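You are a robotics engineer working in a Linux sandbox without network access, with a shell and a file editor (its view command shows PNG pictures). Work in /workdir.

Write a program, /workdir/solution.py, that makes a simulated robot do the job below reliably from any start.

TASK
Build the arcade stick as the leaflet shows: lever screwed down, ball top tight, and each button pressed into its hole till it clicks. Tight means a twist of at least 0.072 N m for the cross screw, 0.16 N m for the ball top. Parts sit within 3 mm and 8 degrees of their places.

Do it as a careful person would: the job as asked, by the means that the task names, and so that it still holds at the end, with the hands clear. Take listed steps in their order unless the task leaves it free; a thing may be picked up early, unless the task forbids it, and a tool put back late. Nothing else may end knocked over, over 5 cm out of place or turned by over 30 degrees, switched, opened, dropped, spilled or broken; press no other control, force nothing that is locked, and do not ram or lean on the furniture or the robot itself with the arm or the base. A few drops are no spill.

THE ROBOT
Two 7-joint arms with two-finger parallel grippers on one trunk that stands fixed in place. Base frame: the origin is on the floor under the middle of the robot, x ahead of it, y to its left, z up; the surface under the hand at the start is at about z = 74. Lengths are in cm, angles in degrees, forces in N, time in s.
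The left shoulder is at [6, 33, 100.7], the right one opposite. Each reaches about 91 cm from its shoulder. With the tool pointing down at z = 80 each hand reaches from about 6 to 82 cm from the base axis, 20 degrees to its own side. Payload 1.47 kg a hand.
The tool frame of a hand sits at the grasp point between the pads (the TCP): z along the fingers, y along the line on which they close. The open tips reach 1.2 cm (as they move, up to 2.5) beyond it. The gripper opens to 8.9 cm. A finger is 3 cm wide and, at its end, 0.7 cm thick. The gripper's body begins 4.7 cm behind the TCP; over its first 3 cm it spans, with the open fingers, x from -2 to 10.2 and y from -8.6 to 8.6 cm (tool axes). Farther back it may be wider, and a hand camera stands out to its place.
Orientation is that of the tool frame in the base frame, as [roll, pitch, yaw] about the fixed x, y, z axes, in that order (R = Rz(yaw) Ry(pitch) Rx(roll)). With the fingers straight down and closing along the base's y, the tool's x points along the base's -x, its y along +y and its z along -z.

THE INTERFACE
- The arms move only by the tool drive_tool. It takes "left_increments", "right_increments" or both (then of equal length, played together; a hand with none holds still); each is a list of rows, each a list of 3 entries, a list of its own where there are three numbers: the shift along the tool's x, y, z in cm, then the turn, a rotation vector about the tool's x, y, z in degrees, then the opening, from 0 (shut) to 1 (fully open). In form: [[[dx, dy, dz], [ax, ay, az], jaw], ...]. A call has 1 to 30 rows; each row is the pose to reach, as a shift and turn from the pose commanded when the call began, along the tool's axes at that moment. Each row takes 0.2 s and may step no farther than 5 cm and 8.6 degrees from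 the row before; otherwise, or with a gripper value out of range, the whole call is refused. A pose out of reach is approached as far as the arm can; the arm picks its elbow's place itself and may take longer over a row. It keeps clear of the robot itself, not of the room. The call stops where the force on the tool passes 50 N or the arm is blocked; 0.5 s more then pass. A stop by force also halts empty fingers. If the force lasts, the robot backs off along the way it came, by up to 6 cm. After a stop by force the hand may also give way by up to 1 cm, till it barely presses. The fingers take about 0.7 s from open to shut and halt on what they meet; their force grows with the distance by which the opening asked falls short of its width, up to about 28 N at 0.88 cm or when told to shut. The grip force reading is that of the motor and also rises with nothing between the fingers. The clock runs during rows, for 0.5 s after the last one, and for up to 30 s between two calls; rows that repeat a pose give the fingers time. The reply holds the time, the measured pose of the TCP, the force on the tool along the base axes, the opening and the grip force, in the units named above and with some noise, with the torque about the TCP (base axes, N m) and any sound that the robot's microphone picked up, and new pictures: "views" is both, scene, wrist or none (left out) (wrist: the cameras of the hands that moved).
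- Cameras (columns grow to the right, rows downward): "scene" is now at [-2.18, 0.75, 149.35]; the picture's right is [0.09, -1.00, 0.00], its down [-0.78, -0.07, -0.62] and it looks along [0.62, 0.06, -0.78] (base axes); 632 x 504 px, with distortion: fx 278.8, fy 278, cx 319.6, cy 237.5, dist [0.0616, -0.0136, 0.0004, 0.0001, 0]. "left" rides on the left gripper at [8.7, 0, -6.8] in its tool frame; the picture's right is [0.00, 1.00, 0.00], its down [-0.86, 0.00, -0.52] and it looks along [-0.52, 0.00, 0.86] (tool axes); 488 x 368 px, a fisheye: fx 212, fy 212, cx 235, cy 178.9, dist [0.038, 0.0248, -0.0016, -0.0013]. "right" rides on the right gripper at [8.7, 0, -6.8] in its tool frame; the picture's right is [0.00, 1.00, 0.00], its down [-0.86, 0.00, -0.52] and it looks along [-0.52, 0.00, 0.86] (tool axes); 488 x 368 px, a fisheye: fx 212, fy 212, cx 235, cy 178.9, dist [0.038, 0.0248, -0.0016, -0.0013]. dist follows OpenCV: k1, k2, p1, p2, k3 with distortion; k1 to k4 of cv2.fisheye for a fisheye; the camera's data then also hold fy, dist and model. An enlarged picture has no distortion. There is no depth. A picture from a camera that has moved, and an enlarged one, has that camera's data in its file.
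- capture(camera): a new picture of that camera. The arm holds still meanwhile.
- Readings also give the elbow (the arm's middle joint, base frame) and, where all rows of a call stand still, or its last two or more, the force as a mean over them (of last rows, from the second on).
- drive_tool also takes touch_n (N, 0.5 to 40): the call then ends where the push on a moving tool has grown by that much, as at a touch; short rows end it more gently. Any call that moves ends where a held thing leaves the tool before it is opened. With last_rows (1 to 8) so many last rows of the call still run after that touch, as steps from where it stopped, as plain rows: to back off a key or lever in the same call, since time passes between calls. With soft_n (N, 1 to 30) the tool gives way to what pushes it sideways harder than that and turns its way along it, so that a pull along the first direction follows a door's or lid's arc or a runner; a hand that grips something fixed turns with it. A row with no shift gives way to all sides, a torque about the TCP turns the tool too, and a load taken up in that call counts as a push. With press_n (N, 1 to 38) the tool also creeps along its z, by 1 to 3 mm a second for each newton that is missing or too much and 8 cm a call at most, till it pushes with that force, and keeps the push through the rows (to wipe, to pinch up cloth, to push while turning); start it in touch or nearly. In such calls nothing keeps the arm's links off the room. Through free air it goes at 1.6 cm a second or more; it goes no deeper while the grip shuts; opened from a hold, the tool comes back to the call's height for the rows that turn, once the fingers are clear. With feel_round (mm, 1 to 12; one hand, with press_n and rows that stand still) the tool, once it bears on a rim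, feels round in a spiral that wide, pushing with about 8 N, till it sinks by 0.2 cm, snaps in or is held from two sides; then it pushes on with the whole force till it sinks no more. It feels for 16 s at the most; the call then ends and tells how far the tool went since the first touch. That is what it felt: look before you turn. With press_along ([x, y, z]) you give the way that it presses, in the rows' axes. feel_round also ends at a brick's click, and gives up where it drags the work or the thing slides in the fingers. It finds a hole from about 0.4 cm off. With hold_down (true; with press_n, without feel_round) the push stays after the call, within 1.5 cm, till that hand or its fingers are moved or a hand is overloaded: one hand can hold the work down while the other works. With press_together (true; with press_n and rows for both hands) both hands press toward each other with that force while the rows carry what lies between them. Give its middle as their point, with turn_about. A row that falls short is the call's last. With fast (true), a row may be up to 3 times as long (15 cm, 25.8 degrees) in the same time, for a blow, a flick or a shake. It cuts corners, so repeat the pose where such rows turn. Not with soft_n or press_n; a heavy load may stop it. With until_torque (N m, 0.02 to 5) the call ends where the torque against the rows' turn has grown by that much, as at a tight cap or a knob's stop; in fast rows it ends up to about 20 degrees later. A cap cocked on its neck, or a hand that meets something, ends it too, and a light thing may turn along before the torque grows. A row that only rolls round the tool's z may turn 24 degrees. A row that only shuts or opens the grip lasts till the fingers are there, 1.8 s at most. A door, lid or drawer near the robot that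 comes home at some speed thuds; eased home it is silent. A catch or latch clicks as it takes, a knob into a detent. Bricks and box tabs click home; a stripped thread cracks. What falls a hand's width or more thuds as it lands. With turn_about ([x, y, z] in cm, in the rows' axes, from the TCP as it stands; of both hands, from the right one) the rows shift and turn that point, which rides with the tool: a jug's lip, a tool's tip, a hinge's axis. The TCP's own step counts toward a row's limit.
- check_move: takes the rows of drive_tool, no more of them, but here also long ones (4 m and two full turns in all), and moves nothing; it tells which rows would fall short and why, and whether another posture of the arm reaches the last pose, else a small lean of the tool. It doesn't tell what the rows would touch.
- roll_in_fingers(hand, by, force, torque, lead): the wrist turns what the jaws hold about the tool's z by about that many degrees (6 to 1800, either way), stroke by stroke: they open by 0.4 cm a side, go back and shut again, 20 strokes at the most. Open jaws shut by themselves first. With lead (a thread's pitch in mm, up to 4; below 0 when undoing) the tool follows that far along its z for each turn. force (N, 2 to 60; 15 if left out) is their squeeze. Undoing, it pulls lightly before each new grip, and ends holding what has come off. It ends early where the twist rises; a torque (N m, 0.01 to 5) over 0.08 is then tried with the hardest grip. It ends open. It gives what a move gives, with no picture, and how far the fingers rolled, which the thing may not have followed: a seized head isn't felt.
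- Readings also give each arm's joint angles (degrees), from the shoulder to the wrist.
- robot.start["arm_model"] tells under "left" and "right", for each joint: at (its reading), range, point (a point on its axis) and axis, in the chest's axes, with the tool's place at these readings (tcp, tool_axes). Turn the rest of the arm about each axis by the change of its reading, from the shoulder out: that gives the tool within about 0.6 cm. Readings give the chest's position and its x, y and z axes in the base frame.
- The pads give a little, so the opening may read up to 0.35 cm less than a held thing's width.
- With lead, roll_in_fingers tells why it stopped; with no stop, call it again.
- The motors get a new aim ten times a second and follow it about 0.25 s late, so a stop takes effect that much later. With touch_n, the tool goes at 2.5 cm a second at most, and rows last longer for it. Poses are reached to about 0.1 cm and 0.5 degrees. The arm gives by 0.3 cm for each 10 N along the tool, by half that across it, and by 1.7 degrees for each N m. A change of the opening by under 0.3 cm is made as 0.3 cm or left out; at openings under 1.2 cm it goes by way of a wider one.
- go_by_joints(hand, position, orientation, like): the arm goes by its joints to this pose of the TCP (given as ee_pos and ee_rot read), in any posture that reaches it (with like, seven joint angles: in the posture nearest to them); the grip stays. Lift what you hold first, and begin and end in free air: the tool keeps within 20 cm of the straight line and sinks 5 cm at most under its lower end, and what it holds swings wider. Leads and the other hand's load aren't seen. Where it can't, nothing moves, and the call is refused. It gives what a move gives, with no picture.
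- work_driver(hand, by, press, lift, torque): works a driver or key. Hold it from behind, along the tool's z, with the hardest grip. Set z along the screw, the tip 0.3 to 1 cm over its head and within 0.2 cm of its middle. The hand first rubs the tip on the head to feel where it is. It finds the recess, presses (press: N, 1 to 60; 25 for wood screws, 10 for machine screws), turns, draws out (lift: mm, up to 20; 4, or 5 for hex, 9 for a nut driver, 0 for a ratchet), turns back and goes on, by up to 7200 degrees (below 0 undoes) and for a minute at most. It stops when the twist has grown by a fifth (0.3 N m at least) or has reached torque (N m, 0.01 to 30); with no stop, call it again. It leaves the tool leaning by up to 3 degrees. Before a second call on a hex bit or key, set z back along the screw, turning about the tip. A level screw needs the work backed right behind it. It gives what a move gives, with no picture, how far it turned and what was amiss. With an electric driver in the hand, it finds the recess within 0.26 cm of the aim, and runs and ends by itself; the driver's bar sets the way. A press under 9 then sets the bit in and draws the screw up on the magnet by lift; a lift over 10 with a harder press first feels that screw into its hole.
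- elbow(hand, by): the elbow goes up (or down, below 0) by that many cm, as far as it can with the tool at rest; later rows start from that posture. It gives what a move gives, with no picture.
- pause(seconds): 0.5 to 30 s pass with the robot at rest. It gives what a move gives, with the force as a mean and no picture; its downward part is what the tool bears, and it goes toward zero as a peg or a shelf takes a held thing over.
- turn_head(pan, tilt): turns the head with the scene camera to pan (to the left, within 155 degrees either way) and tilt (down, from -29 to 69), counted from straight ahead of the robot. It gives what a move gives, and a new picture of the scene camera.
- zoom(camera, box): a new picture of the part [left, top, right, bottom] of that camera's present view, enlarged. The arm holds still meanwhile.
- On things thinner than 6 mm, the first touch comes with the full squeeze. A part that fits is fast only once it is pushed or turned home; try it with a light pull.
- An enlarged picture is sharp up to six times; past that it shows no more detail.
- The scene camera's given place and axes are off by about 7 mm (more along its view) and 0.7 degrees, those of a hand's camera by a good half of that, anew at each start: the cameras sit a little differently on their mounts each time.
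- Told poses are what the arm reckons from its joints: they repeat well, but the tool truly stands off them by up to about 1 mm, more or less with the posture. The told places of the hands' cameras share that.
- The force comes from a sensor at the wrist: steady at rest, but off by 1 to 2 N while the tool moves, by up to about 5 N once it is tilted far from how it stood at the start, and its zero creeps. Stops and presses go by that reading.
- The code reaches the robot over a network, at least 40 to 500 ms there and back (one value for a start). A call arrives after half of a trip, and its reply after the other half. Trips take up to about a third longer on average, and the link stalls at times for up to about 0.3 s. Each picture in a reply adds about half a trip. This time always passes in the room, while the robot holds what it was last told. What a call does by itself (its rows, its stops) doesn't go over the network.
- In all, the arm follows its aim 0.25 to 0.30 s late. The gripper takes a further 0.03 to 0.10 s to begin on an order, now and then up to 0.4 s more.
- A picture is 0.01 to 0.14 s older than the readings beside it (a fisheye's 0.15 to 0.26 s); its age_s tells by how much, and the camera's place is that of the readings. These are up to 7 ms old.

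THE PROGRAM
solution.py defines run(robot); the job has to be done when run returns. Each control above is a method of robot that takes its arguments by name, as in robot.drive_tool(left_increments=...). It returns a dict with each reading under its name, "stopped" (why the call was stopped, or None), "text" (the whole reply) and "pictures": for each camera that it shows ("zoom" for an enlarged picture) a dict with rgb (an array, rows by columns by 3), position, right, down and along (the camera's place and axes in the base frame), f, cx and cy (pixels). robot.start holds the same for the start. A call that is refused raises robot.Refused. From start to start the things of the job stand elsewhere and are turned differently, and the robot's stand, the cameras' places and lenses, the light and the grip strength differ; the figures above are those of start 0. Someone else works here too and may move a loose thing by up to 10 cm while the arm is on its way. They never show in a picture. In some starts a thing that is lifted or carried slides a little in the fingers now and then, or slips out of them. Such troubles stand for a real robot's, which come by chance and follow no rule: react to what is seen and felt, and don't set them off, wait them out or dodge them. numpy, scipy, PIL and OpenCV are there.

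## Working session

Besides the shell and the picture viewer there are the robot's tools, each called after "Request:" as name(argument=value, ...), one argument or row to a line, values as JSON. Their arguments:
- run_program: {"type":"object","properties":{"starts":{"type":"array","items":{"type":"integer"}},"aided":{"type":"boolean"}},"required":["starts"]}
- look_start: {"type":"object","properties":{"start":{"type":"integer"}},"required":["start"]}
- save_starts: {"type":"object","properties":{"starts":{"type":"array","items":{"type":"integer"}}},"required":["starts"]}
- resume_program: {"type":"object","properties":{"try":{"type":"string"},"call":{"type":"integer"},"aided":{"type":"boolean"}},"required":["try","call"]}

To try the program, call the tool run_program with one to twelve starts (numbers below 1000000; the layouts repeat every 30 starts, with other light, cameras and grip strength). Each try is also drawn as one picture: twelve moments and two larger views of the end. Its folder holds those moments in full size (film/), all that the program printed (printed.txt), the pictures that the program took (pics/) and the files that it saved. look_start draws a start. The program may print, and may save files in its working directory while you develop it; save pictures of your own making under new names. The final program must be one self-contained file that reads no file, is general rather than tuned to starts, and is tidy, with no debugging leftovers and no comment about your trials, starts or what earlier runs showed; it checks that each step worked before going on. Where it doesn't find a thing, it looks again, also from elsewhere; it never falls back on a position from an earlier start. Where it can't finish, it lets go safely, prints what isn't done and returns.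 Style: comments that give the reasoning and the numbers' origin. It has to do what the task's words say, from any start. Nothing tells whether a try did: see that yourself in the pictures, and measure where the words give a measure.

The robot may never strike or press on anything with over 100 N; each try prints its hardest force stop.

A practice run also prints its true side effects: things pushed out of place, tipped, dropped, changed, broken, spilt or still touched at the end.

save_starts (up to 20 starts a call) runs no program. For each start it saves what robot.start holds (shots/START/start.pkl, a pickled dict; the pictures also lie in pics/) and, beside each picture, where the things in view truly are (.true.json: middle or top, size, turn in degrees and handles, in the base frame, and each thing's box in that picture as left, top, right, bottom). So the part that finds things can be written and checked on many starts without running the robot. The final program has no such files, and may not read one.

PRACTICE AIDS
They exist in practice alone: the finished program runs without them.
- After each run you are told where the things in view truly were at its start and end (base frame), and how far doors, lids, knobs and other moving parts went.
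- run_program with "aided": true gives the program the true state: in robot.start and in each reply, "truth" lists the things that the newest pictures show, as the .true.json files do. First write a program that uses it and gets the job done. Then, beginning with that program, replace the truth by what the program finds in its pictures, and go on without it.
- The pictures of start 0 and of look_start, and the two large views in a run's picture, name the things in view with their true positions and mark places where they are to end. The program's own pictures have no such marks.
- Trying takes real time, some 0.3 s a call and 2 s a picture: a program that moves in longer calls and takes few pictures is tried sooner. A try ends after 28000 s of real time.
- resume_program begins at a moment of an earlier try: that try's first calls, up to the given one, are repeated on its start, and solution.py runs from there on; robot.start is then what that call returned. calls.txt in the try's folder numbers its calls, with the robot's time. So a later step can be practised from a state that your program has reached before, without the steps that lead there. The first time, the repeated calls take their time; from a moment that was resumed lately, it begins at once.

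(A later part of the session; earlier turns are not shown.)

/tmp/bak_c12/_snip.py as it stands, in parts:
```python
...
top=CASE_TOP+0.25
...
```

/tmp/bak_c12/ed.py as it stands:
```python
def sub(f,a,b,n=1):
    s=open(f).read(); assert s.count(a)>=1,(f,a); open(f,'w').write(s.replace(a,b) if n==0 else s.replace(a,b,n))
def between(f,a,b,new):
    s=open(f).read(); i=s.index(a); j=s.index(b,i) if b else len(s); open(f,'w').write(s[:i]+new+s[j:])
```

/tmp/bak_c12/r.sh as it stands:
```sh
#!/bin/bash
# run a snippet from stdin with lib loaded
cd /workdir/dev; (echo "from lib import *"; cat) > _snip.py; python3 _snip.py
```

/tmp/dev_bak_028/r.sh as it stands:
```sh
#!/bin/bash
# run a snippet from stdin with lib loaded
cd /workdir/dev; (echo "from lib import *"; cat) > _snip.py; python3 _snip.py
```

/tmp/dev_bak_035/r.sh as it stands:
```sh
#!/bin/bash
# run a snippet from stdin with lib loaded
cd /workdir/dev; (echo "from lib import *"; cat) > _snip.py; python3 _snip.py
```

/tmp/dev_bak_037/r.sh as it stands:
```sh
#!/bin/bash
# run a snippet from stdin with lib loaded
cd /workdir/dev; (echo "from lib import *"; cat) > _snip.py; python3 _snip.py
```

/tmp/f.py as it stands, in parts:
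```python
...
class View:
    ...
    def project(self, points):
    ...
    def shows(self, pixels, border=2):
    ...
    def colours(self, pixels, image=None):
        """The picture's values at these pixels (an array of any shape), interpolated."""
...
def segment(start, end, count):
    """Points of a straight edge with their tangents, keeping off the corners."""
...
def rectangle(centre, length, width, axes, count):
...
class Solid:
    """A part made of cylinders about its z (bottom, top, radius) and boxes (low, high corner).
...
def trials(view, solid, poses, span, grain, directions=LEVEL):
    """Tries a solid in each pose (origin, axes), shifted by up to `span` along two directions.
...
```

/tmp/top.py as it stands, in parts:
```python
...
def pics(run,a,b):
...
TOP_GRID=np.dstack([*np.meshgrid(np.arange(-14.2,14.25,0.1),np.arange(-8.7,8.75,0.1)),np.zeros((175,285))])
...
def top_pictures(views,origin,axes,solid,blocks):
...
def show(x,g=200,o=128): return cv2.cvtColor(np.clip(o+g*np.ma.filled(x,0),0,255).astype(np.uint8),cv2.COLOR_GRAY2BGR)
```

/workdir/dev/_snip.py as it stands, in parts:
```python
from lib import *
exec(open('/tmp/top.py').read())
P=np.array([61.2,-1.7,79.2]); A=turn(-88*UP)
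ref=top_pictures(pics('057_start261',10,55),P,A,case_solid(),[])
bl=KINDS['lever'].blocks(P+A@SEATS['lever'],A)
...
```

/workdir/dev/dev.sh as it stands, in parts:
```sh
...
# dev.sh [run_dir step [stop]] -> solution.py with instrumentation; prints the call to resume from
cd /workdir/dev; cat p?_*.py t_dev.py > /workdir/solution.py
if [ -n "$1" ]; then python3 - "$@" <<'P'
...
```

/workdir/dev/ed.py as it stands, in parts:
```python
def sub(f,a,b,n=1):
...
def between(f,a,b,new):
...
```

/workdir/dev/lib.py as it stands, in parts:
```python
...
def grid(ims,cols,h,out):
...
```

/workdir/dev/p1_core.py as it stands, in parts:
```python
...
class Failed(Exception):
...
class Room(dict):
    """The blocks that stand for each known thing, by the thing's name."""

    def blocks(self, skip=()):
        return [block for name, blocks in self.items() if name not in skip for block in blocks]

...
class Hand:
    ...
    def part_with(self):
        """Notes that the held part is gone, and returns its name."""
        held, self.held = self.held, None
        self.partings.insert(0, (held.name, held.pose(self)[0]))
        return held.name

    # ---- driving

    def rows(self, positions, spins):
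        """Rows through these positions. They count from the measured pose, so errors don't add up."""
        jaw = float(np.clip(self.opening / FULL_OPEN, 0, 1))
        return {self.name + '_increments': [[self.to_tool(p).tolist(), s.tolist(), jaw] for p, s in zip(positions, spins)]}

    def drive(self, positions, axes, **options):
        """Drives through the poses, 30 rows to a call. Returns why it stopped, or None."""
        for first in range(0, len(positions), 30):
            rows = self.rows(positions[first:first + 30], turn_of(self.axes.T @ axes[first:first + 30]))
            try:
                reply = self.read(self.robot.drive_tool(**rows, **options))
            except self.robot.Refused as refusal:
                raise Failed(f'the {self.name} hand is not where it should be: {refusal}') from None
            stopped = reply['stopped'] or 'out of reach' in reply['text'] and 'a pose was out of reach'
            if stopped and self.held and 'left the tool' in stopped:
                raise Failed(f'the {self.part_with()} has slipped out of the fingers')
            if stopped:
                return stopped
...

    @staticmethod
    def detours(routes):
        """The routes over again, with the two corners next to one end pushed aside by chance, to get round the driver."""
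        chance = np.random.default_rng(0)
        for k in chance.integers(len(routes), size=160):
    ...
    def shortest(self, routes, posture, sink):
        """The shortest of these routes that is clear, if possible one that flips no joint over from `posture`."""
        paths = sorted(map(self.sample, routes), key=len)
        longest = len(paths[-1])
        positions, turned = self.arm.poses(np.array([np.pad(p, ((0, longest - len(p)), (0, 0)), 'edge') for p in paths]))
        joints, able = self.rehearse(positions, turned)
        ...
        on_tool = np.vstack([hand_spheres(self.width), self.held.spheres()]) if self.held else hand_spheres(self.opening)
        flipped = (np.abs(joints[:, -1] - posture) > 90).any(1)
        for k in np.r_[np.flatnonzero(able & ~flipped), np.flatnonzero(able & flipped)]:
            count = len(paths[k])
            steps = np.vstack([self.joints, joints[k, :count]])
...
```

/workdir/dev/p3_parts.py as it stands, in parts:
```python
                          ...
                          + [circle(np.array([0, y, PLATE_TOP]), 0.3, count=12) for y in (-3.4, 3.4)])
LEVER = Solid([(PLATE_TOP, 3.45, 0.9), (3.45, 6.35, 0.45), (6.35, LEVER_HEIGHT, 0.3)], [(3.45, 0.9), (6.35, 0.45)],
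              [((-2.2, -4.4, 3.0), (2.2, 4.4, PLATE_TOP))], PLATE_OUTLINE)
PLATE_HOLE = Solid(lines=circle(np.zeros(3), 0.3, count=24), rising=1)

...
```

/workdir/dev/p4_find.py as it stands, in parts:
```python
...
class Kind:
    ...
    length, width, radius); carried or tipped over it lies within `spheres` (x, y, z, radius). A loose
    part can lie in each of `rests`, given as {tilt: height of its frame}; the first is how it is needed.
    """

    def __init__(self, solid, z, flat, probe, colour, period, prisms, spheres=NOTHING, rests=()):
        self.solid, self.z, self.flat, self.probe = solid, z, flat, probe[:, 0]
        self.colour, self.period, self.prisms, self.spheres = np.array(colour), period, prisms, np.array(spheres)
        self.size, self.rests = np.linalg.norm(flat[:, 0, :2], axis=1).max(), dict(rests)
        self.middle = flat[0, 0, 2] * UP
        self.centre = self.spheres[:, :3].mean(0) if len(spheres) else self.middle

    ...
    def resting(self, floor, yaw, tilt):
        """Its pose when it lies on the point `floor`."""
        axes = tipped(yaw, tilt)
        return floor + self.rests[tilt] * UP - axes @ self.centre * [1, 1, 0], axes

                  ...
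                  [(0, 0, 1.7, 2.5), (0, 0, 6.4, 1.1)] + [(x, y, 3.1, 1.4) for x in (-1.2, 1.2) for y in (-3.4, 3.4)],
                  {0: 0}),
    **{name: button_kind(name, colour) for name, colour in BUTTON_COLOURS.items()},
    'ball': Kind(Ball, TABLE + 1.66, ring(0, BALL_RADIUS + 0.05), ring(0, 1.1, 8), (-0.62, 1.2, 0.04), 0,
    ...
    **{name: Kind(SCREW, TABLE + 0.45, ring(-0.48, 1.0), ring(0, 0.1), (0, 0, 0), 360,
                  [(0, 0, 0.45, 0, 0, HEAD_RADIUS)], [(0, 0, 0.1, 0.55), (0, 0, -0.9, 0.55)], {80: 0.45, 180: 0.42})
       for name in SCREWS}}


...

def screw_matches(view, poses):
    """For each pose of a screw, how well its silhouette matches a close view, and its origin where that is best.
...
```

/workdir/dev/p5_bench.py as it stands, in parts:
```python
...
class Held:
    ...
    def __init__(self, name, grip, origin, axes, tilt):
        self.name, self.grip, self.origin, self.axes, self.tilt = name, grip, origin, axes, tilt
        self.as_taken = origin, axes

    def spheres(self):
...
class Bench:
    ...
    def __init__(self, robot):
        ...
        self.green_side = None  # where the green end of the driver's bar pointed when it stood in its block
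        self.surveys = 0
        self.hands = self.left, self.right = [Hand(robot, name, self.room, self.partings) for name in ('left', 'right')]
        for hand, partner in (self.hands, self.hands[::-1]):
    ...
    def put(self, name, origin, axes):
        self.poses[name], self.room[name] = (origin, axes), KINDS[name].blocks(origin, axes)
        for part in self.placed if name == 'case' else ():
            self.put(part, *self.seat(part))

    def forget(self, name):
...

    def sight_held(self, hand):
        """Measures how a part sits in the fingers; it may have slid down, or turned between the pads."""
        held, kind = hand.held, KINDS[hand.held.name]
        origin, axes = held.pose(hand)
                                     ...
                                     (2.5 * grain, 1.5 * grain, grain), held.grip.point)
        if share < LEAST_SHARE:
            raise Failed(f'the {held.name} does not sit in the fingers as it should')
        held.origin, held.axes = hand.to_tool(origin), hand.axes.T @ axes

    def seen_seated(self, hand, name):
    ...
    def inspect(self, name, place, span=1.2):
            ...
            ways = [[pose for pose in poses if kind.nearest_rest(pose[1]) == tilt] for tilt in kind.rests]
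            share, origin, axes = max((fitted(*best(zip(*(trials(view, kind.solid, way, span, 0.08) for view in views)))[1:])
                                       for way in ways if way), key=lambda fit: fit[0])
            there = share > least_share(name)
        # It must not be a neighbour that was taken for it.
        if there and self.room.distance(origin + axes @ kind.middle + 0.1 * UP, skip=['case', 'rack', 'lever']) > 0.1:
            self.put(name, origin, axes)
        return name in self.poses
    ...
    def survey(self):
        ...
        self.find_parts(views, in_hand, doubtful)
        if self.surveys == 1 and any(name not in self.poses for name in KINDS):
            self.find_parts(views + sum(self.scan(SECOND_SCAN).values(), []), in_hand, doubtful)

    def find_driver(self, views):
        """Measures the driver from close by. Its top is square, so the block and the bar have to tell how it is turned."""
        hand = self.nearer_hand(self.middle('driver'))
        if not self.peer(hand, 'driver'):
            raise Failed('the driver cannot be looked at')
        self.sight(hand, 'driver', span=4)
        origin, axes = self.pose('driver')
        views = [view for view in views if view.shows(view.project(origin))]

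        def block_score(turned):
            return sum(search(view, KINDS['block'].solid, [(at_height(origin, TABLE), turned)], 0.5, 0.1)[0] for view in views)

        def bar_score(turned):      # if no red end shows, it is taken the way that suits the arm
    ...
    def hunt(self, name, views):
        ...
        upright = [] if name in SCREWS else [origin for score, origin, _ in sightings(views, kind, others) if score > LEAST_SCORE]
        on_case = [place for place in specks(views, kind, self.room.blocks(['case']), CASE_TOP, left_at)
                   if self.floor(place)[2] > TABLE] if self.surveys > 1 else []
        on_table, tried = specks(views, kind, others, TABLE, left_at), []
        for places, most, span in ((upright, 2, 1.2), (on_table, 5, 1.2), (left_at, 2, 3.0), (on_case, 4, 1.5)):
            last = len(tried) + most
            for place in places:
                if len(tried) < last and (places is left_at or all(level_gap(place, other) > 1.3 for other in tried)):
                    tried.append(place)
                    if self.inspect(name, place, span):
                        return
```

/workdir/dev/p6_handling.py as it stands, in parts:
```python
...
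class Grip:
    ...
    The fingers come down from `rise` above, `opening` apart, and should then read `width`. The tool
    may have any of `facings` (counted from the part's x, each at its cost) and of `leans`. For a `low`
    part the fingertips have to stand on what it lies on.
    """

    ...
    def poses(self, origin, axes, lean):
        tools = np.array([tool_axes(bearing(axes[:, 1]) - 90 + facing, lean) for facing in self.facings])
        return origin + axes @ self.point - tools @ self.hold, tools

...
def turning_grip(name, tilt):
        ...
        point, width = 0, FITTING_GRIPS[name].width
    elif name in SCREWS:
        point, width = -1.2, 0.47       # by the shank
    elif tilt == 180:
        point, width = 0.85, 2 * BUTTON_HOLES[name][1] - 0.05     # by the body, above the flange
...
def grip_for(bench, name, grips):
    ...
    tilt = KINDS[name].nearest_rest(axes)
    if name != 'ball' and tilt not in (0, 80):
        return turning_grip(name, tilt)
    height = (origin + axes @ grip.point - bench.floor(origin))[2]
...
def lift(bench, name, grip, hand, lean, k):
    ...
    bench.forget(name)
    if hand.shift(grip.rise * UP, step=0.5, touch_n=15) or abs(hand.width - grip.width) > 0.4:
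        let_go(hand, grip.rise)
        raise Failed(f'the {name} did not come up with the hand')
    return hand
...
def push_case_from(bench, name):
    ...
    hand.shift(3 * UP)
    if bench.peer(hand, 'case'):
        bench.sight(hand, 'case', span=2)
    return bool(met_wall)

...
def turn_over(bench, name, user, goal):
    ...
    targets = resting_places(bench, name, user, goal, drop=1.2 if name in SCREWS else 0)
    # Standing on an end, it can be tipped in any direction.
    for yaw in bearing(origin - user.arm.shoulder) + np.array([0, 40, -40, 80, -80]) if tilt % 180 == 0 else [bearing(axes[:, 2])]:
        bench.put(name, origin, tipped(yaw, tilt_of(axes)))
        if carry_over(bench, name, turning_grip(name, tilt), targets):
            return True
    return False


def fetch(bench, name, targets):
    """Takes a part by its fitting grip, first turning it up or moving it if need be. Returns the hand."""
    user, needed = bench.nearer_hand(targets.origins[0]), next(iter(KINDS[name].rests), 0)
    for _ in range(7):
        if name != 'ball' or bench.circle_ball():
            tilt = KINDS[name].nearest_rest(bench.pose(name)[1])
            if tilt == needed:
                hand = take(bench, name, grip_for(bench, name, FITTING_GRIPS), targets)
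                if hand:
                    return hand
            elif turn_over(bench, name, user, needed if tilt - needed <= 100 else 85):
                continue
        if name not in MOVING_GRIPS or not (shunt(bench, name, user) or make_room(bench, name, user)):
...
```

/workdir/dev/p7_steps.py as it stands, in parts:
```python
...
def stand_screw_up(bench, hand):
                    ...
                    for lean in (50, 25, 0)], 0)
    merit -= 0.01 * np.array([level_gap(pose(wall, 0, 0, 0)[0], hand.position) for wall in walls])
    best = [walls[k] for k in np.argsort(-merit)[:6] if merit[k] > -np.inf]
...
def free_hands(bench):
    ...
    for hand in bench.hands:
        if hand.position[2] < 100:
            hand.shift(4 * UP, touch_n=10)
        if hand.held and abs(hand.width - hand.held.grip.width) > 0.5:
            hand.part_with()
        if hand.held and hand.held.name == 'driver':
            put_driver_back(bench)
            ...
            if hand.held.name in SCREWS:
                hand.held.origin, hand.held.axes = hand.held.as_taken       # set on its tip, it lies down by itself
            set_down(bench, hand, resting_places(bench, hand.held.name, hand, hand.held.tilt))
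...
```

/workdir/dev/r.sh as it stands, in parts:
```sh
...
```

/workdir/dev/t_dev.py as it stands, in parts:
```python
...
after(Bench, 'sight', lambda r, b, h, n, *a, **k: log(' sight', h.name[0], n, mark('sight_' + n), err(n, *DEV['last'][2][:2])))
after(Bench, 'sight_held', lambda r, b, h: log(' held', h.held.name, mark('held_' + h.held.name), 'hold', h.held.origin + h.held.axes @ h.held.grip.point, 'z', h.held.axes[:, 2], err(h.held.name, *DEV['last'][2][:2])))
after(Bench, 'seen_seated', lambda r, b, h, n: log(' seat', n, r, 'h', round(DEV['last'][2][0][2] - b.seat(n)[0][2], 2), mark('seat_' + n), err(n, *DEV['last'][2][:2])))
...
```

View /tmp/a.png

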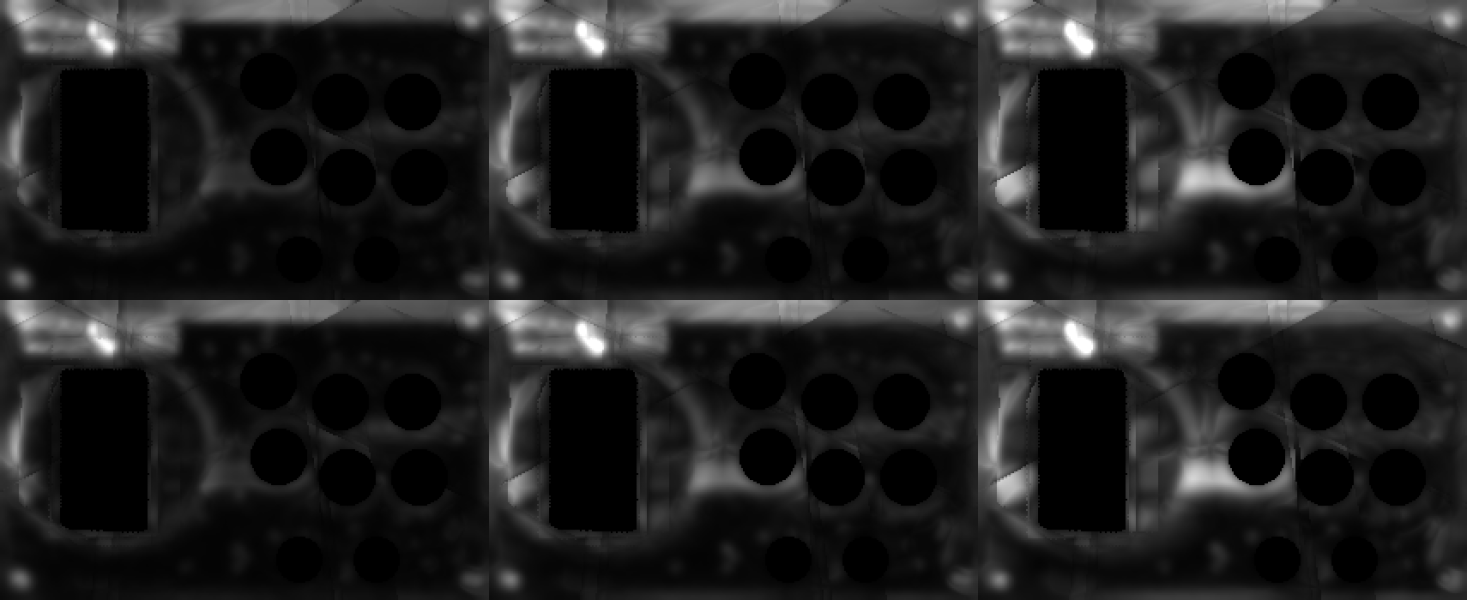

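```bash
cd /workdir/dev && cat >> /tmp/top.py <<'E'
def changes(before,after,sig=10):
    res=[]
    for (a,sa),(b,sb) in itertools.product(before,after):
        seen=sa*sb
        def mean(x,s=sig): return cv2.GaussianBlur(x*seen,(0,0),s)/(cv2.GaussianBlur(seen,(0,0),s)[...,None]+1e-6)
        ma,mb=mean(a),mean(b); gain=(mean(a*b)-ma*mb+.01)/(mean(a*a)-ma*ma+.01)
        r=mean(np.abs(b-mb-gain*(a-ma)),3).mean(2)
        res.append(np.where(seen[...,0]>0,r,np.inf))
    s=np.min(res,0); return np.where(s<np.inf,s,0)
E
./r.sh <<'E'
exec(open('/tmp/top.py').read())
P=np.array([61.2,-1.7,79.2]); A=turn(-88*UP)
ref=top_pictures(pics('057_start261',10,55),P,A,case_solid(),[])
bl=KINDS['lever'].blocks(P+A@SEATS['lever'],A)
ims=[]
for a,b in ((324,420),(491,580)):
  now=top_pictures(pics('057_start261',a,b),P,A,case_solid(['lever']),bl)
  for sig in (6,10,15):
    t=time.time(); s=changes(ref,now,sig)
    pk=np.argwhere(s==ndimage.maximum_filter(s,25)); pk=sorted(pk,key=lambda p:-s[tuple(p)])[:5]
    print(round(time.time()-t,1),[(TOP_GRID[tuple(p)][:2].round(1).tolist(),round(float(s[tuple(p)]),3)) for p in pk])
    ims+=[show(s,1500,0)]
grid(ims,3,300,'/tmp/a.png')
E
```

```text
0.3 [([-7.8, -6.2], 0.164), ([-5.6, -3.9], 0.058), ([-8.1, 4.7], 0.056), ([-5.6, 3.7], 0.051), ([-13.0, 7.5], 0.046)]
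0.5 [([-7.9, -6.2], 0.198), ([-5.6, 3.7], 0.064), ([-11.4, 1.7], 0.061), ([-10.7, 3.6], 0.061), ([-5.6, -3.9], 0.061)]
0.7 [([-7.9, -6.2], 0.226), ([-11.4, 1.8], 0.116), ([-5.6, 3.7], 0.071), ([-11.4, 4.5], 0.06), ([-8.1, 4.7], 0.058)]
0.3 [([-7.8, -6.2], 0.147), ([-5.7, -4.3], 0.054), ([-8.4, 4.7], 0.052), ([-5.6, 3.7], 0.052), ([-10.7, 4.4], 0.047)]
0.5 [([-7.9, -6.2], 0.177), ([-5.6, 3.7], 0.065), ([-10.7, 3.3], 0.064), ([-11.4, 1.6], 0.061), ([-5.7, -4.3], 0.057)]
0.7 [([-7.9, -6.2], 0.201), ([-11.4, 1.6], 0.114), ([-5.6, 3.7], 0.073), ([-11.3, 4.4], 0.065), ([-5.7, -4.3], 0.054)]
```

```bash
cd /workdir/dev && python3 - <<'E'
from ed import *
# ---- A: a slipped part that is caught anew
sub('p1_core.py','''        return held.name

    # ---- driving
''','''        return held.name

    def check_hold(self):
        """Whether the part is still between the pads. If the fingers have shut further, it is gone.

        They may have caught it by a thinner place as it landed; then it is let down till it stands, and freed.
        """
        if self.held and (self.width < 0.1 or abs(self.width - self.held.grip.width) > 0.4):
            self.part_with()
            if self.set_opening(0) > 0.25:
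                self.move(at_height(self.position, min(TABLE + 3, self.position[2])), step=0.2, touch_n=3)
                self.set_opening(self.width + 1.2)
                self.shift(7 * UP, step=1.0)
        return self.held is not None

    # ---- driving
''')
sub('p1_core.py','''                raise Failed(f'the {self.part_with()} has slipped out of the fingers')
''','''                name = self.held.name
                raise Failed(f'the {name} has slipped {"in" if self.check_hold() else "out of"} the fingers')
''')
sub('p1_core.py','''        """Notes that the held part is gone, and returns its name."""
        held, self.held = self.held, None
        self.partings.insert(0, (held.name, held.pose(self)[0]))
        return held.name
''','''        """Notes that the held part is gone, and where."""
        self.partings.insert(0, (self.held.name, self.held.pose(self)[0]))
        self.held = None
''')
sub('p6_handling.py','''    if hand.shift(grip.rise * UP, step=0.5, touch_n=15) or abs(hand.width - grip.width) > 0.4:
        let_go(hand, grip.rise)
        raise''','''    if hand.shift(grip.rise * UP, step=0.5, touch_n=15):
        let_go(hand, grip.rise)
    if not hand.check_hold():
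        raise''')
sub('p7_steps.py','''        if hand.position[2] < 100:
            hand.shift(4 * UP, touch_n=10)
        if hand.held and abs(hand.width - hand.held.grip.width) > 0.5:
            hand.part_with()
''','''        hand.check_hold()
        if hand.position[2] < 100:
            hand.shift(4 * UP, touch_n=10)
''')
# ---- B: the lever on its side
between('p3_parts.py','LEVER = Solid(','PLATE_HOLE =','''LEVER_BODY = 3.24       # the side of the cube under the plate; its edges are bevelled by 0.15
LEVER_UNDERSIDE = np.vstack(
    [rectangle(3.0 * UP, PLATE_WIDTH, PLATE_LENGTH, np.eye(3), 14), rectangle(0 * UP, 2.94, 2.94, np.eye(3), 6)]
    + [segment(np.array([x, y, 0.15]), np.array([x, y, 3.0]), 6) for x in (-1.62, 1.62) for y in (-1.62, 1.62)])
LEVER = Solid([(PLATE_TOP, 3.45, 0.9), (3.45, 6.35, 0.45), (6.35, LEVER_HEIGHT, 0.3)], [(3.45, 0.9), (6.35, 0.45)],
              [((-2.2, -4.4, 3.0), (2.2, 4.4, PLATE_TOP)), ((-1.62, -1.62, 0.15), (1.62, 1.62, 3.0))],
              np.vstack([PLATE_OUTLINE, LEVER_UNDERSIDE]))
''')
sub('p4_find.py','''part can lie in each of `rests`, given as {tilt: height of its frame}; the first is how it is needed.
    """

    def __init__(self, solid, z, flat, probe, colour, period, prisms, spheres=NOTHING, rests=()):
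''','''part can lie in each of `rests`, given as {tilt: height of its frame}; the first is how it is needed.
    It tilts about its y, but for the rests that are `endways`.
    """

    def __init__(self, solid, z, flat, probe, colour, period, prisms, spheres=NOTHING, rests=(), endways=()):
''')
sub('p4_find.py','''        self.middle = flat[0, 0, 2] * UP
''','''        self.needed, self.endways, self.middle = next(iter(rests), 0), endways, flat[0, 0, 2] * UP
''')
sub('p4_find.py','''        axes = tipped(yaw, tilt)
        return floor''','''        axes = tipped(yaw, tilt) @ turn(90 * (tilt in self.endways) * UP)
        return floor''')
sub('p4_find.py','''                  {0: 0}),
''','''                  {0: 0, 80: 1.65, 115: 3.37, 47: 1.17, 135: 5.41}, endways=(47, 135)),
''')
# ---- C: a screw that stands on its tip
sub('p4_find.py','''[(0, 0, 0.1, 0.55), (0, 0, -0.9, 0.55)], {80: 0.45, 180: 0.42})
''','''[(0, 0, 0.1, 0.55), (0, 0, -0.9, 0.55)],
                  {80: 0.45, 180: 0.42, 0: SCREW_LENGTH})
''')
sub('p6_handling.py','''        tools = np.array([tool_axes(bearing(axes[:, 1]) - 90 + facing, lean) for facing in self.facings])
''','''        yaw = bearing(axes[:, 2]) if 30 < tilt_of(axes) < 150 else bearing(axes[:, 1]) - 90
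        tools = np.array([tool_axes(yaw + facing, lean) for facing in self.facings])
''')
sub('p6_handling.py','''    may have any of `facings` (counted from the part's x, each at its cost) and of `leans`. For a `low`
    part the fingertips have to stand on what it lies on.
''','''    may have any of `facings` (counted from the part's x or from the way that it tilts, each at its
    cost) and of `leans`. For a `low` part the fingertips have to stand on what it lies on.
''')
sub('p6_handling.py','''    elif name in SCREWS:
        point, width = -1.2, 0.47       # by the shank
''','''    elif name == 'lever':       # by whichever is uppermost: the body, the plate or the shaft
        point, width = {115: (1.2, LEVER_BODY), 135: (3.1, PLATE_WIDTH)}.get(tilt, (5.7, 0.9))
    elif name in SCREWS:
        point, width = (-1.2, 0.47) if tilt == 180 else (0.15, 0.88)        # by the shank, or the head
''')
sub('p6_handling.py','''    if name != 'ball' and tilt not in (0, 80):
''','''    if name != 'ball' and tilt != KINDS[name].needed:
''')
sub('p6_handling.py','''    # Standing on an end, it can be tipped in any direction.
    for yaw in bearing(origin - user.arm.shoulder) + np.array([0, 40, -40, 80, -80]) if tilt % 180 == 0 else [bearing(axes[:, 2])]:
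        bench.put(name, origin, tipped(yaw, tilt_of(axes)))
        if carry_over(bench, name, turning_grip(name, tilt), targets):
            return True
    return False
''','''    # Standing on an end, it can be tipped in any direction.
    yaws = bearing(origin - user.arm.shoulder) + np.array([0, 40, -40, 80, -80])
    for turned in [axes] if tilt % 180 else [tipped(yaw, tilt_of(axes)) for yaw in yaws]:
        bench.put(name, origin, turned)
        if carry_over(bench, name, turning_grip(name, tilt), targets):
            return True
    return False
''')
sub('p6_handling.py','''    user, needed = bench.nearer_hand(targets.origins[0]), next(iter(KINDS[name].rests), 0)
''','''    user, needed = bench.nearer_hand(targets.origins[0]), KINDS[name].needed
''')
sub('p6_handling.py','''            if tilt == needed:
                hand = take(bench, name, grip_for(bench, name, FITTING_GRIPS), targets)
                if hand:
                    return hand
            elif turn_over(bench, name, user, needed if tilt - needed <= 100 else 85):
''','''            halfway = {115: 80, 135: 47}.get(tilt) if name == 'lever' else 85
            if tilt == needed:
                hand = take(bench, name, grip_for(bench, name, FITTING_GRIPS), targets)
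                if hand:
                    return hand
            elif turn_over(bench, name, user, needed if tilt - needed <= 100 else halfway):
''')
sub('p7_steps.py','''# set on its tip, it lies down by itself''','''# on its tip it mostly topples by itself''')
sub('p5_bench.py','''        if there and self.room.distance(origin + axes @ kind.middle + 0.1 * UP, skip=['case', 'rack', 'lever']) > 0.1:
''','''        foot = at_height(origin + axes @ kind.middle, floor + 0.2)
        if there and self.room.distance(foot, skip=['case', 'rack', 'lever', 'washer']) > 0.1:
''')
sub('p5_bench.py','''            share, origin, axes = max((fitted(*best(zip(*(trials(view, kind.solid, way, span, 0.08) for view in views)))[1:])
''','''            grain = 0.15 if name == 'lever' else 0.08
            share, origin, axes = max((fitted(*best(zip(*(trials(view, kind.solid, way, span, grain) for view in views)))[1:])
''')
sub('p5_bench.py','''                    if self.inspect(name, place, span):
''','''                    if self.inspect(name, place, max(span, 0.6 * kind.size)):       # a speck may be just one end of it
''')
# ---- D: a second look at what is held
sub('p5_bench.py','''    def sight_held(self, hand):
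        """Measures how a part sits in the fingers; it may have slid down, or turned between the pads."""
''','''    @staticmethod
    def fit_held(hand):
        """One look at a held part. Returns the share of its outline that was found, and its pose in the tool frame."""
''')
sub('p5_bench.py','''        if share < LEAST_SHARE:
            raise Failed(f'the {held.name} does not sit in the fingers as it should')
        held.origin, held.axes = hand.to_tool(origin), hand.axes.T @ axes
''','''        return share, hand.to_tool(origin), hand.axes.T @ axes

    def sight_held(self, hand):
        """Measures how a part sits in the fingers; it may have slid down, or turned between the pads."""
        position, tool, looks = hand.position, hand.axes, [self.fit_held(hand)]
        # A clear look finds 0.7 of the outline or more. Gloss can spoil it, and changes as the hand turns.
        for angle in (35, -35):
            path = max(look[0] for look in looks) < 0.65 and hand.plan(position + 2 * UP, turn(angle * UP) @ tool)
            if path:
                hand.drive(*path)
                looks.append(self.fit_held(hand))
        if len(looks) > 1:
            hand.go(position, tool)
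        share, origin, axes = max(looks, key=lambda look: look[0])
        if share < LEAST_SHARE:
            raise Failed(f'the {hand.held.name} does not sit in the fingers as it should')
        hand.held.origin, hand.held.axes = origin, axes
''')
# ---- E: a screw on the printed top
sub('p4_find.py','''def screw_matches(view, poses):''','''# Points of the case's top in its own frame, a millimetre apart, and which of them lie clear of the buttons' holes.
TOP_GRID = np.dstack([*np.mgrid[-14.2:14.25:0.1, -8.7:8.75:0.1], np.zeros((285, 175))])
TOP_CLOSED = np.all([np.linalg.norm(TOP_GRID - hole, axis=2) > radius + 0.15 for hole, radius in BUTTON_HOLES.values()], 0)


def top_pictures(views, solid, origin, axes, blocks):
    """The case's top from each view that shows it, laid on TOP_GRID, with a picture that is 1 where it can be seen."""
    pictures = []
    for view in views:
        place, turned, share = settle([view], solid, origin, axes, 0.15 * np.eye(3), [0.5 * UP], (0.5, 0.3, 0.15))
        pixels = view.project(place + TOP_GRID @ turned.T)
        seen = TOP_CLOSED & view.shows(pixels) & (view.colours(pixels, uncovered(view, blocks, 0.2)) == 1)
        if share > 0.5 and seen.mean() > 0.1:
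            pictures.append((cv2.GaussianBlur(view.colours(pixels) / np.median(view.rgb), (0, 0), 1), seen.astype(np.float32)))
    return pictures


def top_changes(before, after):
    """Places in the case's frame where its top has changed, the clearest first. On the print, a screw shows in no other way."""
    least = np.full(TOP_CLOSED.shape, np.inf)
    for (old, seen_then), (new, seen_now) in itertools.product(before, after):
        seen = (seen_then * seen_now)[..., None]

        def mean(picture, blur=8):
            return cv2.GaussianBlur(picture * seen, (0, 0), blur) / (cv2.GaussianBlur(seen, (0, 0), blur)[..., None] + 1e-6)

        # Gloss and shade change the level and the contrast smoothly, so those are matched within 8 mm of each point.
        level_then, level_now = mean(old), mean(new)
        gain = (mean(old * new) - level_then * level_now + 0.01) / (mean(old * old) - level_then ** 2 + 0.01)
        change = mean(np.abs(new - level_now - gain * (old - level_then)), 3).mean(2)
        least = np.where(seen[..., 0] > 0, np.minimum(least, change), least)       # a true change shows in every pair
    least[least == np.inf] = 0
    peaks = (least == ndimage.maximum_filter(least, 25)) & (least > 0.05)       # a screw gives about 0.15
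    return TOP_GRID[peaks][np.argsort(-least[peaks])]


def screw_matches(view, poses):''')
sub('p5_bench.py','''        self.surveys = 0
''','''        self.bare_top = []      # pictures of the case's top before anything could fall on it
        self.surveys = 0
''')
sub('p5_bench.py','''        if self.surveys == 1 and any(name not in self.poses for name in KINDS):
            self.find_parts(views + sum(self.scan(SECOND_SCAN).values(), []), in_hand, doubtful)
''','''        if self.surveys == 1 and any(name not in self.poses for name in KINDS):
            self.find_parts(views + sum(self.scan(SECOND_SCAN).values(), []), in_hand, doubtful)
        self.bare_top = self.bare_top or self.top_pictures(views)

    def top_pictures(self, views):
        return top_pictures(views, case_solid(self.placed), *self.pose('case'), self.room.blocks(['case']))

    def specks_on_case(self, name, views, near):
        """Places on the case where a lost part may lie."""
        if name in SCREWS:
            origin, axes = self.pose('case')
            return [origin + axes @ place for place in top_changes(self.bare_top, self.top_pictures(views))]
        places = specks(views, KINDS[name], self.room.blocks(['case']), CASE_TOP, near)
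        return [place for place in places if self.floor(place)[2] > TABLE]
''')
between('p5_bench.py',"        on_case = [place for place in specks(","            last = len(tried)",'''        on_table, tried = specks(views, kind, others, TABLE, left_at), []
        on_case = self.specks_on_case(name, views, left_at) if self.surveys > 1 else []
        on_plate = [seat] if name in SCREWS and 'lever' in self.placed else []      # the plate mirrors too much for specks
        for places, most, span in ((upright, 2, 1.2), (on_table, 5, 1.2), (on_case, 3, 1.5), (left_at, 2, 3.0), (on_plate, 1, 3.0)):
''')
sub('p5_bench.py','''(places is left_at or all(''','''(span > 2 or all(''')
# ---- F: small parts are kept away from the open holes
sub('p1_core.py','''    """The blocks that stand for each known thing, by the thing's name."""
''','''    """The blocks that stand for each known thing, by the thing's name."""

    pit = None      # a block round the case's large holes, through which small parts could be lost
''')
between('p1_core.py',"        flipped = (np.abs(joints","            count = len(paths[k])",'''        cost = np.array([len(path) for path in paths]) + 1000 * (np.abs(joints[:, -1] - posture) > 90).any(1)
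        if self.held and self.held.small:
            cost += 4 * (self.room.pit.level_distance(positions) < 0).sum(1)
        for k in sorted(np.flatnonzero(able), key=cost.item):
''')
sub('p1_core.py','''        """The shortest of these routes that is clear, if possible one that flips no joint over from `posture`."""
        paths = sorted(map(self.sample, routes), key=len)
        longest = len(paths[-1])
''','''        """The shortest of these routes that is clear.

        If possible it flips no joint over from `posture`, and takes no small part over the case's holes.
        """
        paths = [self.sample(route) for route in routes]
        longest = max(map(len, paths))
''')
sub('p5_bench.py','''        self.as_taken = origin, axes
''','''        self.as_taken, self.small = (origin, axes), name in (*SCREWS, 'white', 'grey')
''')
sub('p5_bench.py','''        for part in self.placed if name == 'case' else ():
            self.put(part, *self.seat(part))
''','''        if name == 'case':
            self.room.pit = Block(origin + axes @ [5.8, -1.2, 0], CASE_TOP, 11.8, 8.6, bearing(axes[:, 0]), 2.0)
            for part in self.placed:
                self.put(part, *self.seat(part))
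''')
sub('p7_steps.py','''    if bench.peer(hand, 'case'):
        bench.sight(hand, 'case')
    walls''','''    if bench.peer(hand, 'lever'):       # all this is done at the lever's end, away from the open holes
        bench.sight(hand, 'case', focus=bench.middle('lever') + 5 * bench.pose('case')[1][:, 0])
    walls''')
sub('p7_steps.py','''    merit -= 0.01 * np.array([level_gap(pose(wall, 0, 0, 0)[0], hand.position) for wall in walls])''','''    merit -= 0.04 * np.array([level_gap(point, SQUARE_HOLE) for point, _ in walls])''')
E
grep -n "part_with()" p?_*.py sim.py; ./dev.sh; sed -n 120,200p sim.py
```

```text
p1_core.py:290:            self.part_with()
p6_handling.py:209:    hand.part_with()
p7_steps.py:261:    hand.part_with()
built
_part=Hand.part_with
def part_with(self):
    name=self.held.name; o,A=self.held.pose(self); b=S['bench']; slipped=self.width<.1; r=_part(self)
    if slipped: return r
    if name=='driver': S['world'][name]=at_height(o,DRIVER_TIP),A
    elif level_gap(o,b.seat(name)[0])<1.0: S['world'][name]=b.seat(name)
    else:
        kind=KINDS[name]; tilt=80 if name in SCREWS else kind.nearest_rest(A)
        S['world'][name]=kind.resting(b.floor(o+A@kind.centre),bearing(A[:,1])-90,tilt); say('set',name,o.round(1),tilt)
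    return r
Hand.part_with=part_with
_press=press_button
def press_button(bench,name):
    S['press']=(bench.seat(name)[0]+(BUTTON_HEIGHT+tip_reach(0))*UP)[2]
    try: _press(bench,name)
    finally: S['press']=None
def dump(tag):
    b=S['bench']; S['dumps']+=1
    pickle.dump(dict(poses=b.poses,placed=b.placed,world=S['world'],gripped=b.gripped,last=S.get('last'),hands=[(h.joints,h.opening,h.width,h.held) for h in b.hands]),open(f"/tmp/sim/{S['tag']}_{S['dumps']}_{tag}.pkl",'wb'))
_travel=Hand.travel
def travel(self,p,A,sink=0): S['last']=self.name,p,A; return _travel(self,p,A,sink)
Hand.travel=travel
_rest=Hand.rest
def rest(self):
    far=self.position[0]>35; r=_rest(self)
    if not r: say('REST FAILED',self.name,self.joints.round(),self.position.round())
    elif far and self is S['bench'].hands[0] and 0: say('rest')
    return r
Hand.rest=rest
_init=Bench.__init__
def init(self,robot): _init(self,robot); S['bench']=self
Bench.__init__=init
_print=print
def print(*a):
    say(*a)
    if str(a[0]).startswith('Setback'):
        if sys.exc_info()[0] not in (Failed,NoWay,WouldNotGoIn): say(traceback.format_exc())
        if 'slipped' not in a[0] and 'not where' not in a[0]: dump('setback')
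def one(layout,seed,slip,shv):
    S.clear(); S.update(log=[],world=copy.deepcopy(WORLDS[layout]),width={},rng=np.random.default_rng(seed*100+layout),slip=slip,shove=shv,slips=0,shoves=0,dumps=0,tag=f'{layout}_{seed}')
    if layout in (10,15,21): o,A=S['world']['ball']; S['world']['ball']=o,tipped(S['rng'].uniform(0,360),60)
    S['robot']=Sim(); t=time.time()
    try: run(S['robot'])
    except Exception: say('CRASH',traceback.format_exc())
    open(f"/tmp/sim/{S['tag']}.log",'w').write('\n'.join(S['log'])+'\n')
    odd=[l for l in S['log'] if any(k in l for k in ('Setback','CRASH','noway','short','FAILED','Not done','INSPECT','Still')) and 'slipped' not in l and 'not where it was' not in l]
    _print(S['tag'],'OK' if any('is built' in l for l in S['log']) else 'FAIL',S['robot'].calls,f'{time.time()-t:.0f}s',f"slips {S['slips']} shoves {S['shoves']}",' | '.join(l[:100] for l in odd[:7]),flush=True)
def load(f):
    d=pickle.load(open(f,'rb')); S.clear(); S.update(log=[],world=d['world'],width={},slip=0,shove=0,slips=0,shoves=0,dumps=90,tag='x',rng=np.random.default_rng(0)); S['robot']=r=Sim(); b=Bench(r)
    b.placed=d['placed']; b.gripped=d['gripped']; b.surveys=1
    for n,p in d['poses'].items(): b.put(n,*p)
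    b.room['leaflet']=[LeafletBlock(*d['world']['leaflet'],.4)]
    for h,(j,op,w,held) in zip(b.hands,d['hands']): r.state[h.name].update(j=j,w=w); h.opening,h.held=op,held; h.read(r.reply())
    return b,d
if __name__=='__main__':
    os.makedirs('/tmp/sim',exist_ok=True); seed=int(sys.argv[1])
    for k in sys.argv[2:]: one(int(k),seed,*((0,0) if seed==0 else (.004,.1)))
```

```bash
cd /workdir/dev && python3 - <<'E'
from ed import *
sub('t_dev.py',"after(Bench, 'sight_held', lambda r, b, h: log(' held', h.held.name, mark('held_' + h.held.name), 'hold', h.held.origin + h.held.axes @ h.held.grip.point, 'z', h.held.axes[:, 2], err(h.held.name, *DEV['last'][2][:2])))",
"after(Bench, 'fit_held', lambda r, h: log(' held', h.held.name, mark('held_' + h.held.name), 'hold', r[1] + r[2] @ h.held.grip.point, 'z', r[2][:, 2], err(h.held.name, *DEV['last'][2][:2])))\nBench.fit_held = staticmethod(Bench.fit_held)\nafter(Bench, 'specks_on_case', lambda r, b, n, v, near: log(' on case', n, np.array(r[:4]).reshape(-1, 3)[:, :2].round(1).tolist()))")
E
cat > /tmp/extra_lever.py <<'E'

def lay(bench, goal):
    user = bench.left
    tilt = KINDS['lever'].nearest_rest(bench.pose('lever')[1])
    grip = turning_grip('lever', goal)
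    if tilt == 0 and goal == 47: grip.facings = (90, 270)
    log('LAY', goal, carry_over(bench, 'lever', grip, resting_places(bench, 'lever', user, goal)), TRUTH['joystick lever'].get('tilt'))
_sli = set_lever_in
def probe(bench, name):
    todo = DEV.setdefault('todo', [[80], [47], [80, 115], [47, 135]][::1 if bench.pose('case')[0][1] > 0 else -1])
    while True:
        while (tilt := KINDS['lever'].nearest_rest(bench.pose('lever')[1])) != 0:
            ok = turn_over(bench, 'lever', bench.left, {115: 80, 135: 47}.get(tilt, 0)) or shunt(bench, 'lever', bench.left)
            log('TURN', tilt, ok, TRUTH['joystick lever'].get('tilt'))
            if not ok: raise SystemExit
        if not todo: break
        for goal in todo.pop(0): lay(bench, goal)
        bench.forget('lever'); bench.partings.clear(); bench.survey()
    _sli(bench, name)
set_lever_in = probe; STOP_AT = 3
E
cp /tmp/extra_lever.py extra.py && ./dev.sh
```

```text
built
```

Request:
run_program(
  starts=[301,319],
  aided=true,
)

```text
start 301: the program ran to its end; ended at 1459 s after 857 calls; force stops 0; side effects: none; picture: runs/058_start301/film.png
truly, at the start (base frame, cm): arcade stick case middle [48.1, 11.7, 76.6], turned -100.0 degrees; joystick lever middle [69.7, 12.2, 77.7], turned 155.0 degrees; dust washer middle [77.9, 33.6, 76.9], turned -77.0 degrees; ball top middle [75.6, 46.8, 75.7], turned -118.0 degrees; pink push button middle [70.0, 0.9, 75.6], turned 74.0 degrees; white push button middle [79.2, -12.1, 75.6], turned -159.0 degrees; green push button middle [58.8, -30.3, 75.6], turned 168.0 degrees; blue push button middle [61.9, -14.4, 75.6], turned 21.0 degrees; red push button middle [49.6, -23.2, 75.6], turned 162.0 degrees; grey push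 button middle [73.4, -4.5, 75.6], turned 170.0 degrees; orange push button middle [78.6, 13.1, 75.6], turned -114.0 degrees; yellow push button middle [69.3, -19.6, 75.6], turned 121.0 degrees; electric cross screwdriver middle [46.0, 41.4, 89.9], turned -122.0 degrees; way bar (green end pushed in: it drives in; red: o middle [45.6, 41.7, 84.8], slid to 0.5 (shut -0.5, open 0.5); electric cross screwdriver shaft middle [46.1, 41.4, 79.5], turned to -0.0 degrees (shut 0.0, open 360.0); tool block middle [46.1, 41.4, 77.5], turned -122.0 degrees
truly, at the end (base frame, cm): arcade stick case middle [48.1, 11.7, 76.6], turned -100.0 degrees; joystick lever middle [49.5, 19.7, 79.9], turned 79.0 degrees; dust washer middle [77.9, 33.6, 76.9], turned -77.0 degrees; cross screw middle [62.9, 0.7, 74.3], turned 170.0 degrees; cross screw middle [63.6, 26.7, 74.3], turned 62.0 degrees; ball top middle [75.6, 46.8, 75.7], turned -118.0 degrees; pink push button middle [70.0, 0.9, 75.6], turned 74.0 degrees; white push button middle [79.2, -12.1, 75.6], turned -159.0 degrees; green push button middle [58.8, -30.3, 75.6], turned 168.0 degrees; blue push button middle [61.9, -14.4, 75.6], turned 21.0 degrees; red push button middle [49.6, -23.2, 75.6], turned 162.0 degrees; grey push button middle [73.4, -4.5, 75.6], turned 170.0 degrees; orange push button middle [78.6, 13.1, 75.6], turned -114.0 degrees; yellow push button middle [69.3, -19.6, 75.6], turned 121.0 degrees; electric cross screwdriver middle [46.0, 41.4, 89.9], turned -122.0 degrees; way bar (green end pushed in: it drives in; red: o middle [45.6, 41.7, 84.8], slid to 0.5 (shut -0.5, open 0.5)
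truly, parts that move: way bar (green end pushed in: it drives in; red: o slides from -5 (shut) to 5 (open) mm: 5 at the start, 5 to 5 on the way, 5 at the end; electric cross screwdriver shaft turns from 0 (shut) to 360 (open) degrees: -0 at the start, -0 to -0 on the way, -0 at the end
log error lower TypeError('<lambda>() takes 4 positional arguments but 6 were given')
log error lower TypeError('<lambda>() takes 4 positional arguments but 6 were given')
log error lower TypeError('<lambda>() takes 4 positional arguments but 6 were given')
log error lower TypeError('<lambda>() takes 4 positional arguments but 6 were given')
Setback: the fingers met something on the way down to the lever.
log error lower TypeError('<lambda>() takes 4 positional arguments but 6 were given')
log error lower TypeError('<lambda>() takes 4 positional arguments but 6 were given')
log error lower TypeError('<lambda>() takes 4 positional arguments but 6 were given')
log error lower TypeError('<lambda>() takes 4 positional arguments but 6 were given')
log error lower TypeError('<lambda>() takes 4 positional arguments but 6 were given')
log error lower TypeError('<lambda>() takes 4 positional arguments but 6 were given')

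start 319: the program ran to its end; ended at 2126 s after 1130 calls; force stops 0; side effects: none; picture: runs/058_start319/film.png
truly, at the start (base frame, cm): arcade stick case middle [52.3, 1.4, 76.6], turned -4.0 degrees; joystick lever middle [47.5, 23.2, 77.7], turned -131.0 degrees; dust washer middle [73.4, 23.7, 76.9], turned -93.0 degrees; ball top middle [58.3, 24.0, 75.7], turned -116.0 degrees; pink push button middle [42.1, -24.4, 75.6], turned 55.0 degrees; white push button middle [48.6, -21.2, 75.6], turned 164.0 degrees; green push button middle [57.3, -24.6, 75.6], turned -113.0 degrees; blue push button middle [61.4, -13.2, 75.6], turned 32.0 degrees; red push button middle [65.2, -21.3, 75.6], turned 89.0 degrees; grey push button middle [61.5, -30.5, 75.6], turned -75.0 degrees; orange push button middle [78.5, -32.6, 75.6], turned -156.0 degrees; yellow push button middle [68.1, -15.3, 75.6], turned 45.0 degrees; electric cross screwdriver middle [58.4, 35.0, 89.9], turned -99.0 degrees; way bar (green end pushed in: it drives in; red: o middle [58.0, 35.1, 84.8], slid to 0.5 (shut -0.5, open 0.5); electric cross screwdriver shaft middle [58.5, 35.0, 79.5], turned to -0.0 degrees (shut 0.0, open 360.0)
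truly, at the end (base frame, cm): arcade stick case middle [52.3, 1.4, 76.6], turned -4.0 degrees; joystick lever middle [39.0, 26.7, 77.7], turned -70.0 degrees; dust washer middle [73.4, 23.7, 76.9], turned -93.0 degrees; cross screw middle [71.7, 11.9, 74.3], turned 56.0 degrees; ball top middle [58.3, 24.0, 75.7], turned -116.0 degrees; pink push button middle [42.1, -24.4, 75.6], turned 55.0 degrees; white push button middle [48.6, -21.2, 75.6], turned 164.0 degrees; green push button middle [57.3, -24.6, 75.6], turned -113.0 degrees; blue push button middle [61.4, -13.2, 75.6], turned 32.0 degrees; red push button middle [65.2, -21.3, 75.6], turned 89.0 degrees; grey push button middle [61.5, -30.5, 75.6], turned -75.0 degrees; orange push button middle [78.5, -32.6, 75.6], turned -156.0 degrees; yellow push button middle [68.1, -15.3, 75.6], turned 45.0 degrees; way bar (green end pushed in: it drives in; red: o middle [58.0, 35.1, 84.8], slid to 0.5 (shut -0.5, open 0.5); electric cross screwdriver middle [58.4, 35.0, 89.9], turned -99.0 degrees; electric cross screwdriver shaft middle [58.5, 35.0, 79.5], turned to -0.0 degrees (shut 0.0, open 360.0)
truly, parts that move: way bar (green end pushed in: it drives in; red: o slides from -5 (shut) to 5 (open) mm: 5 at the start, 5 to 5 on the way, 5 at the end; electric cross screwdriver shaft turns from 0 (shut) to 360 (open) degrees: -0 at the start, -0 to -0 on the way, -0 at the end
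log error lower TypeError('<lambda>() takes 4 positional arguments but 6 were given')
log error lower TypeError('<lambda>() takes 4 positional arguments but 6 were given')
Setback: the lever has slipped out of the fingers.
log error lower TypeError('<lambda>() takes 4 positional arguments but 6 were given')
log error lower TypeError('<lambda>() takes 4 positional arguments but 6 were given')
log error lower TypeError('<lambda>() takes 4 positional arguments but 6 were given')
log error lower TypeError('<lambda>() takes 4 positional arguments but 6 were given')
log error lower TypeError('<lambda>() takes 4 positional arguments but 6 were given')
Setback: the fingers met something on the way down to the lever.
log error lower TypeError('<lambda>() takes 4 positional arguments but 6 were given')
log error lower TypeError('<lambda>() takes 4 positional arguments but 6 were given')
log error lower TypeError('<lambda>() takes 4 positional arguments but 6 were given')
log error lower TypeError('<lambda>() takes 4 positional arguments but 6 were given')
log error lower TypeError('<lambda>() takes 4 positional arguments but 6 were given')
Setback: the lever has slipped out of the fingers.
log error lower TypeError('<lambda>() takes 4 positional arguments but 6 were given')
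log error lower TypeError('<lambda>() takes 4 positional arguments but 6 were given')
Setback: the lever has slipped out of the fingers.
```

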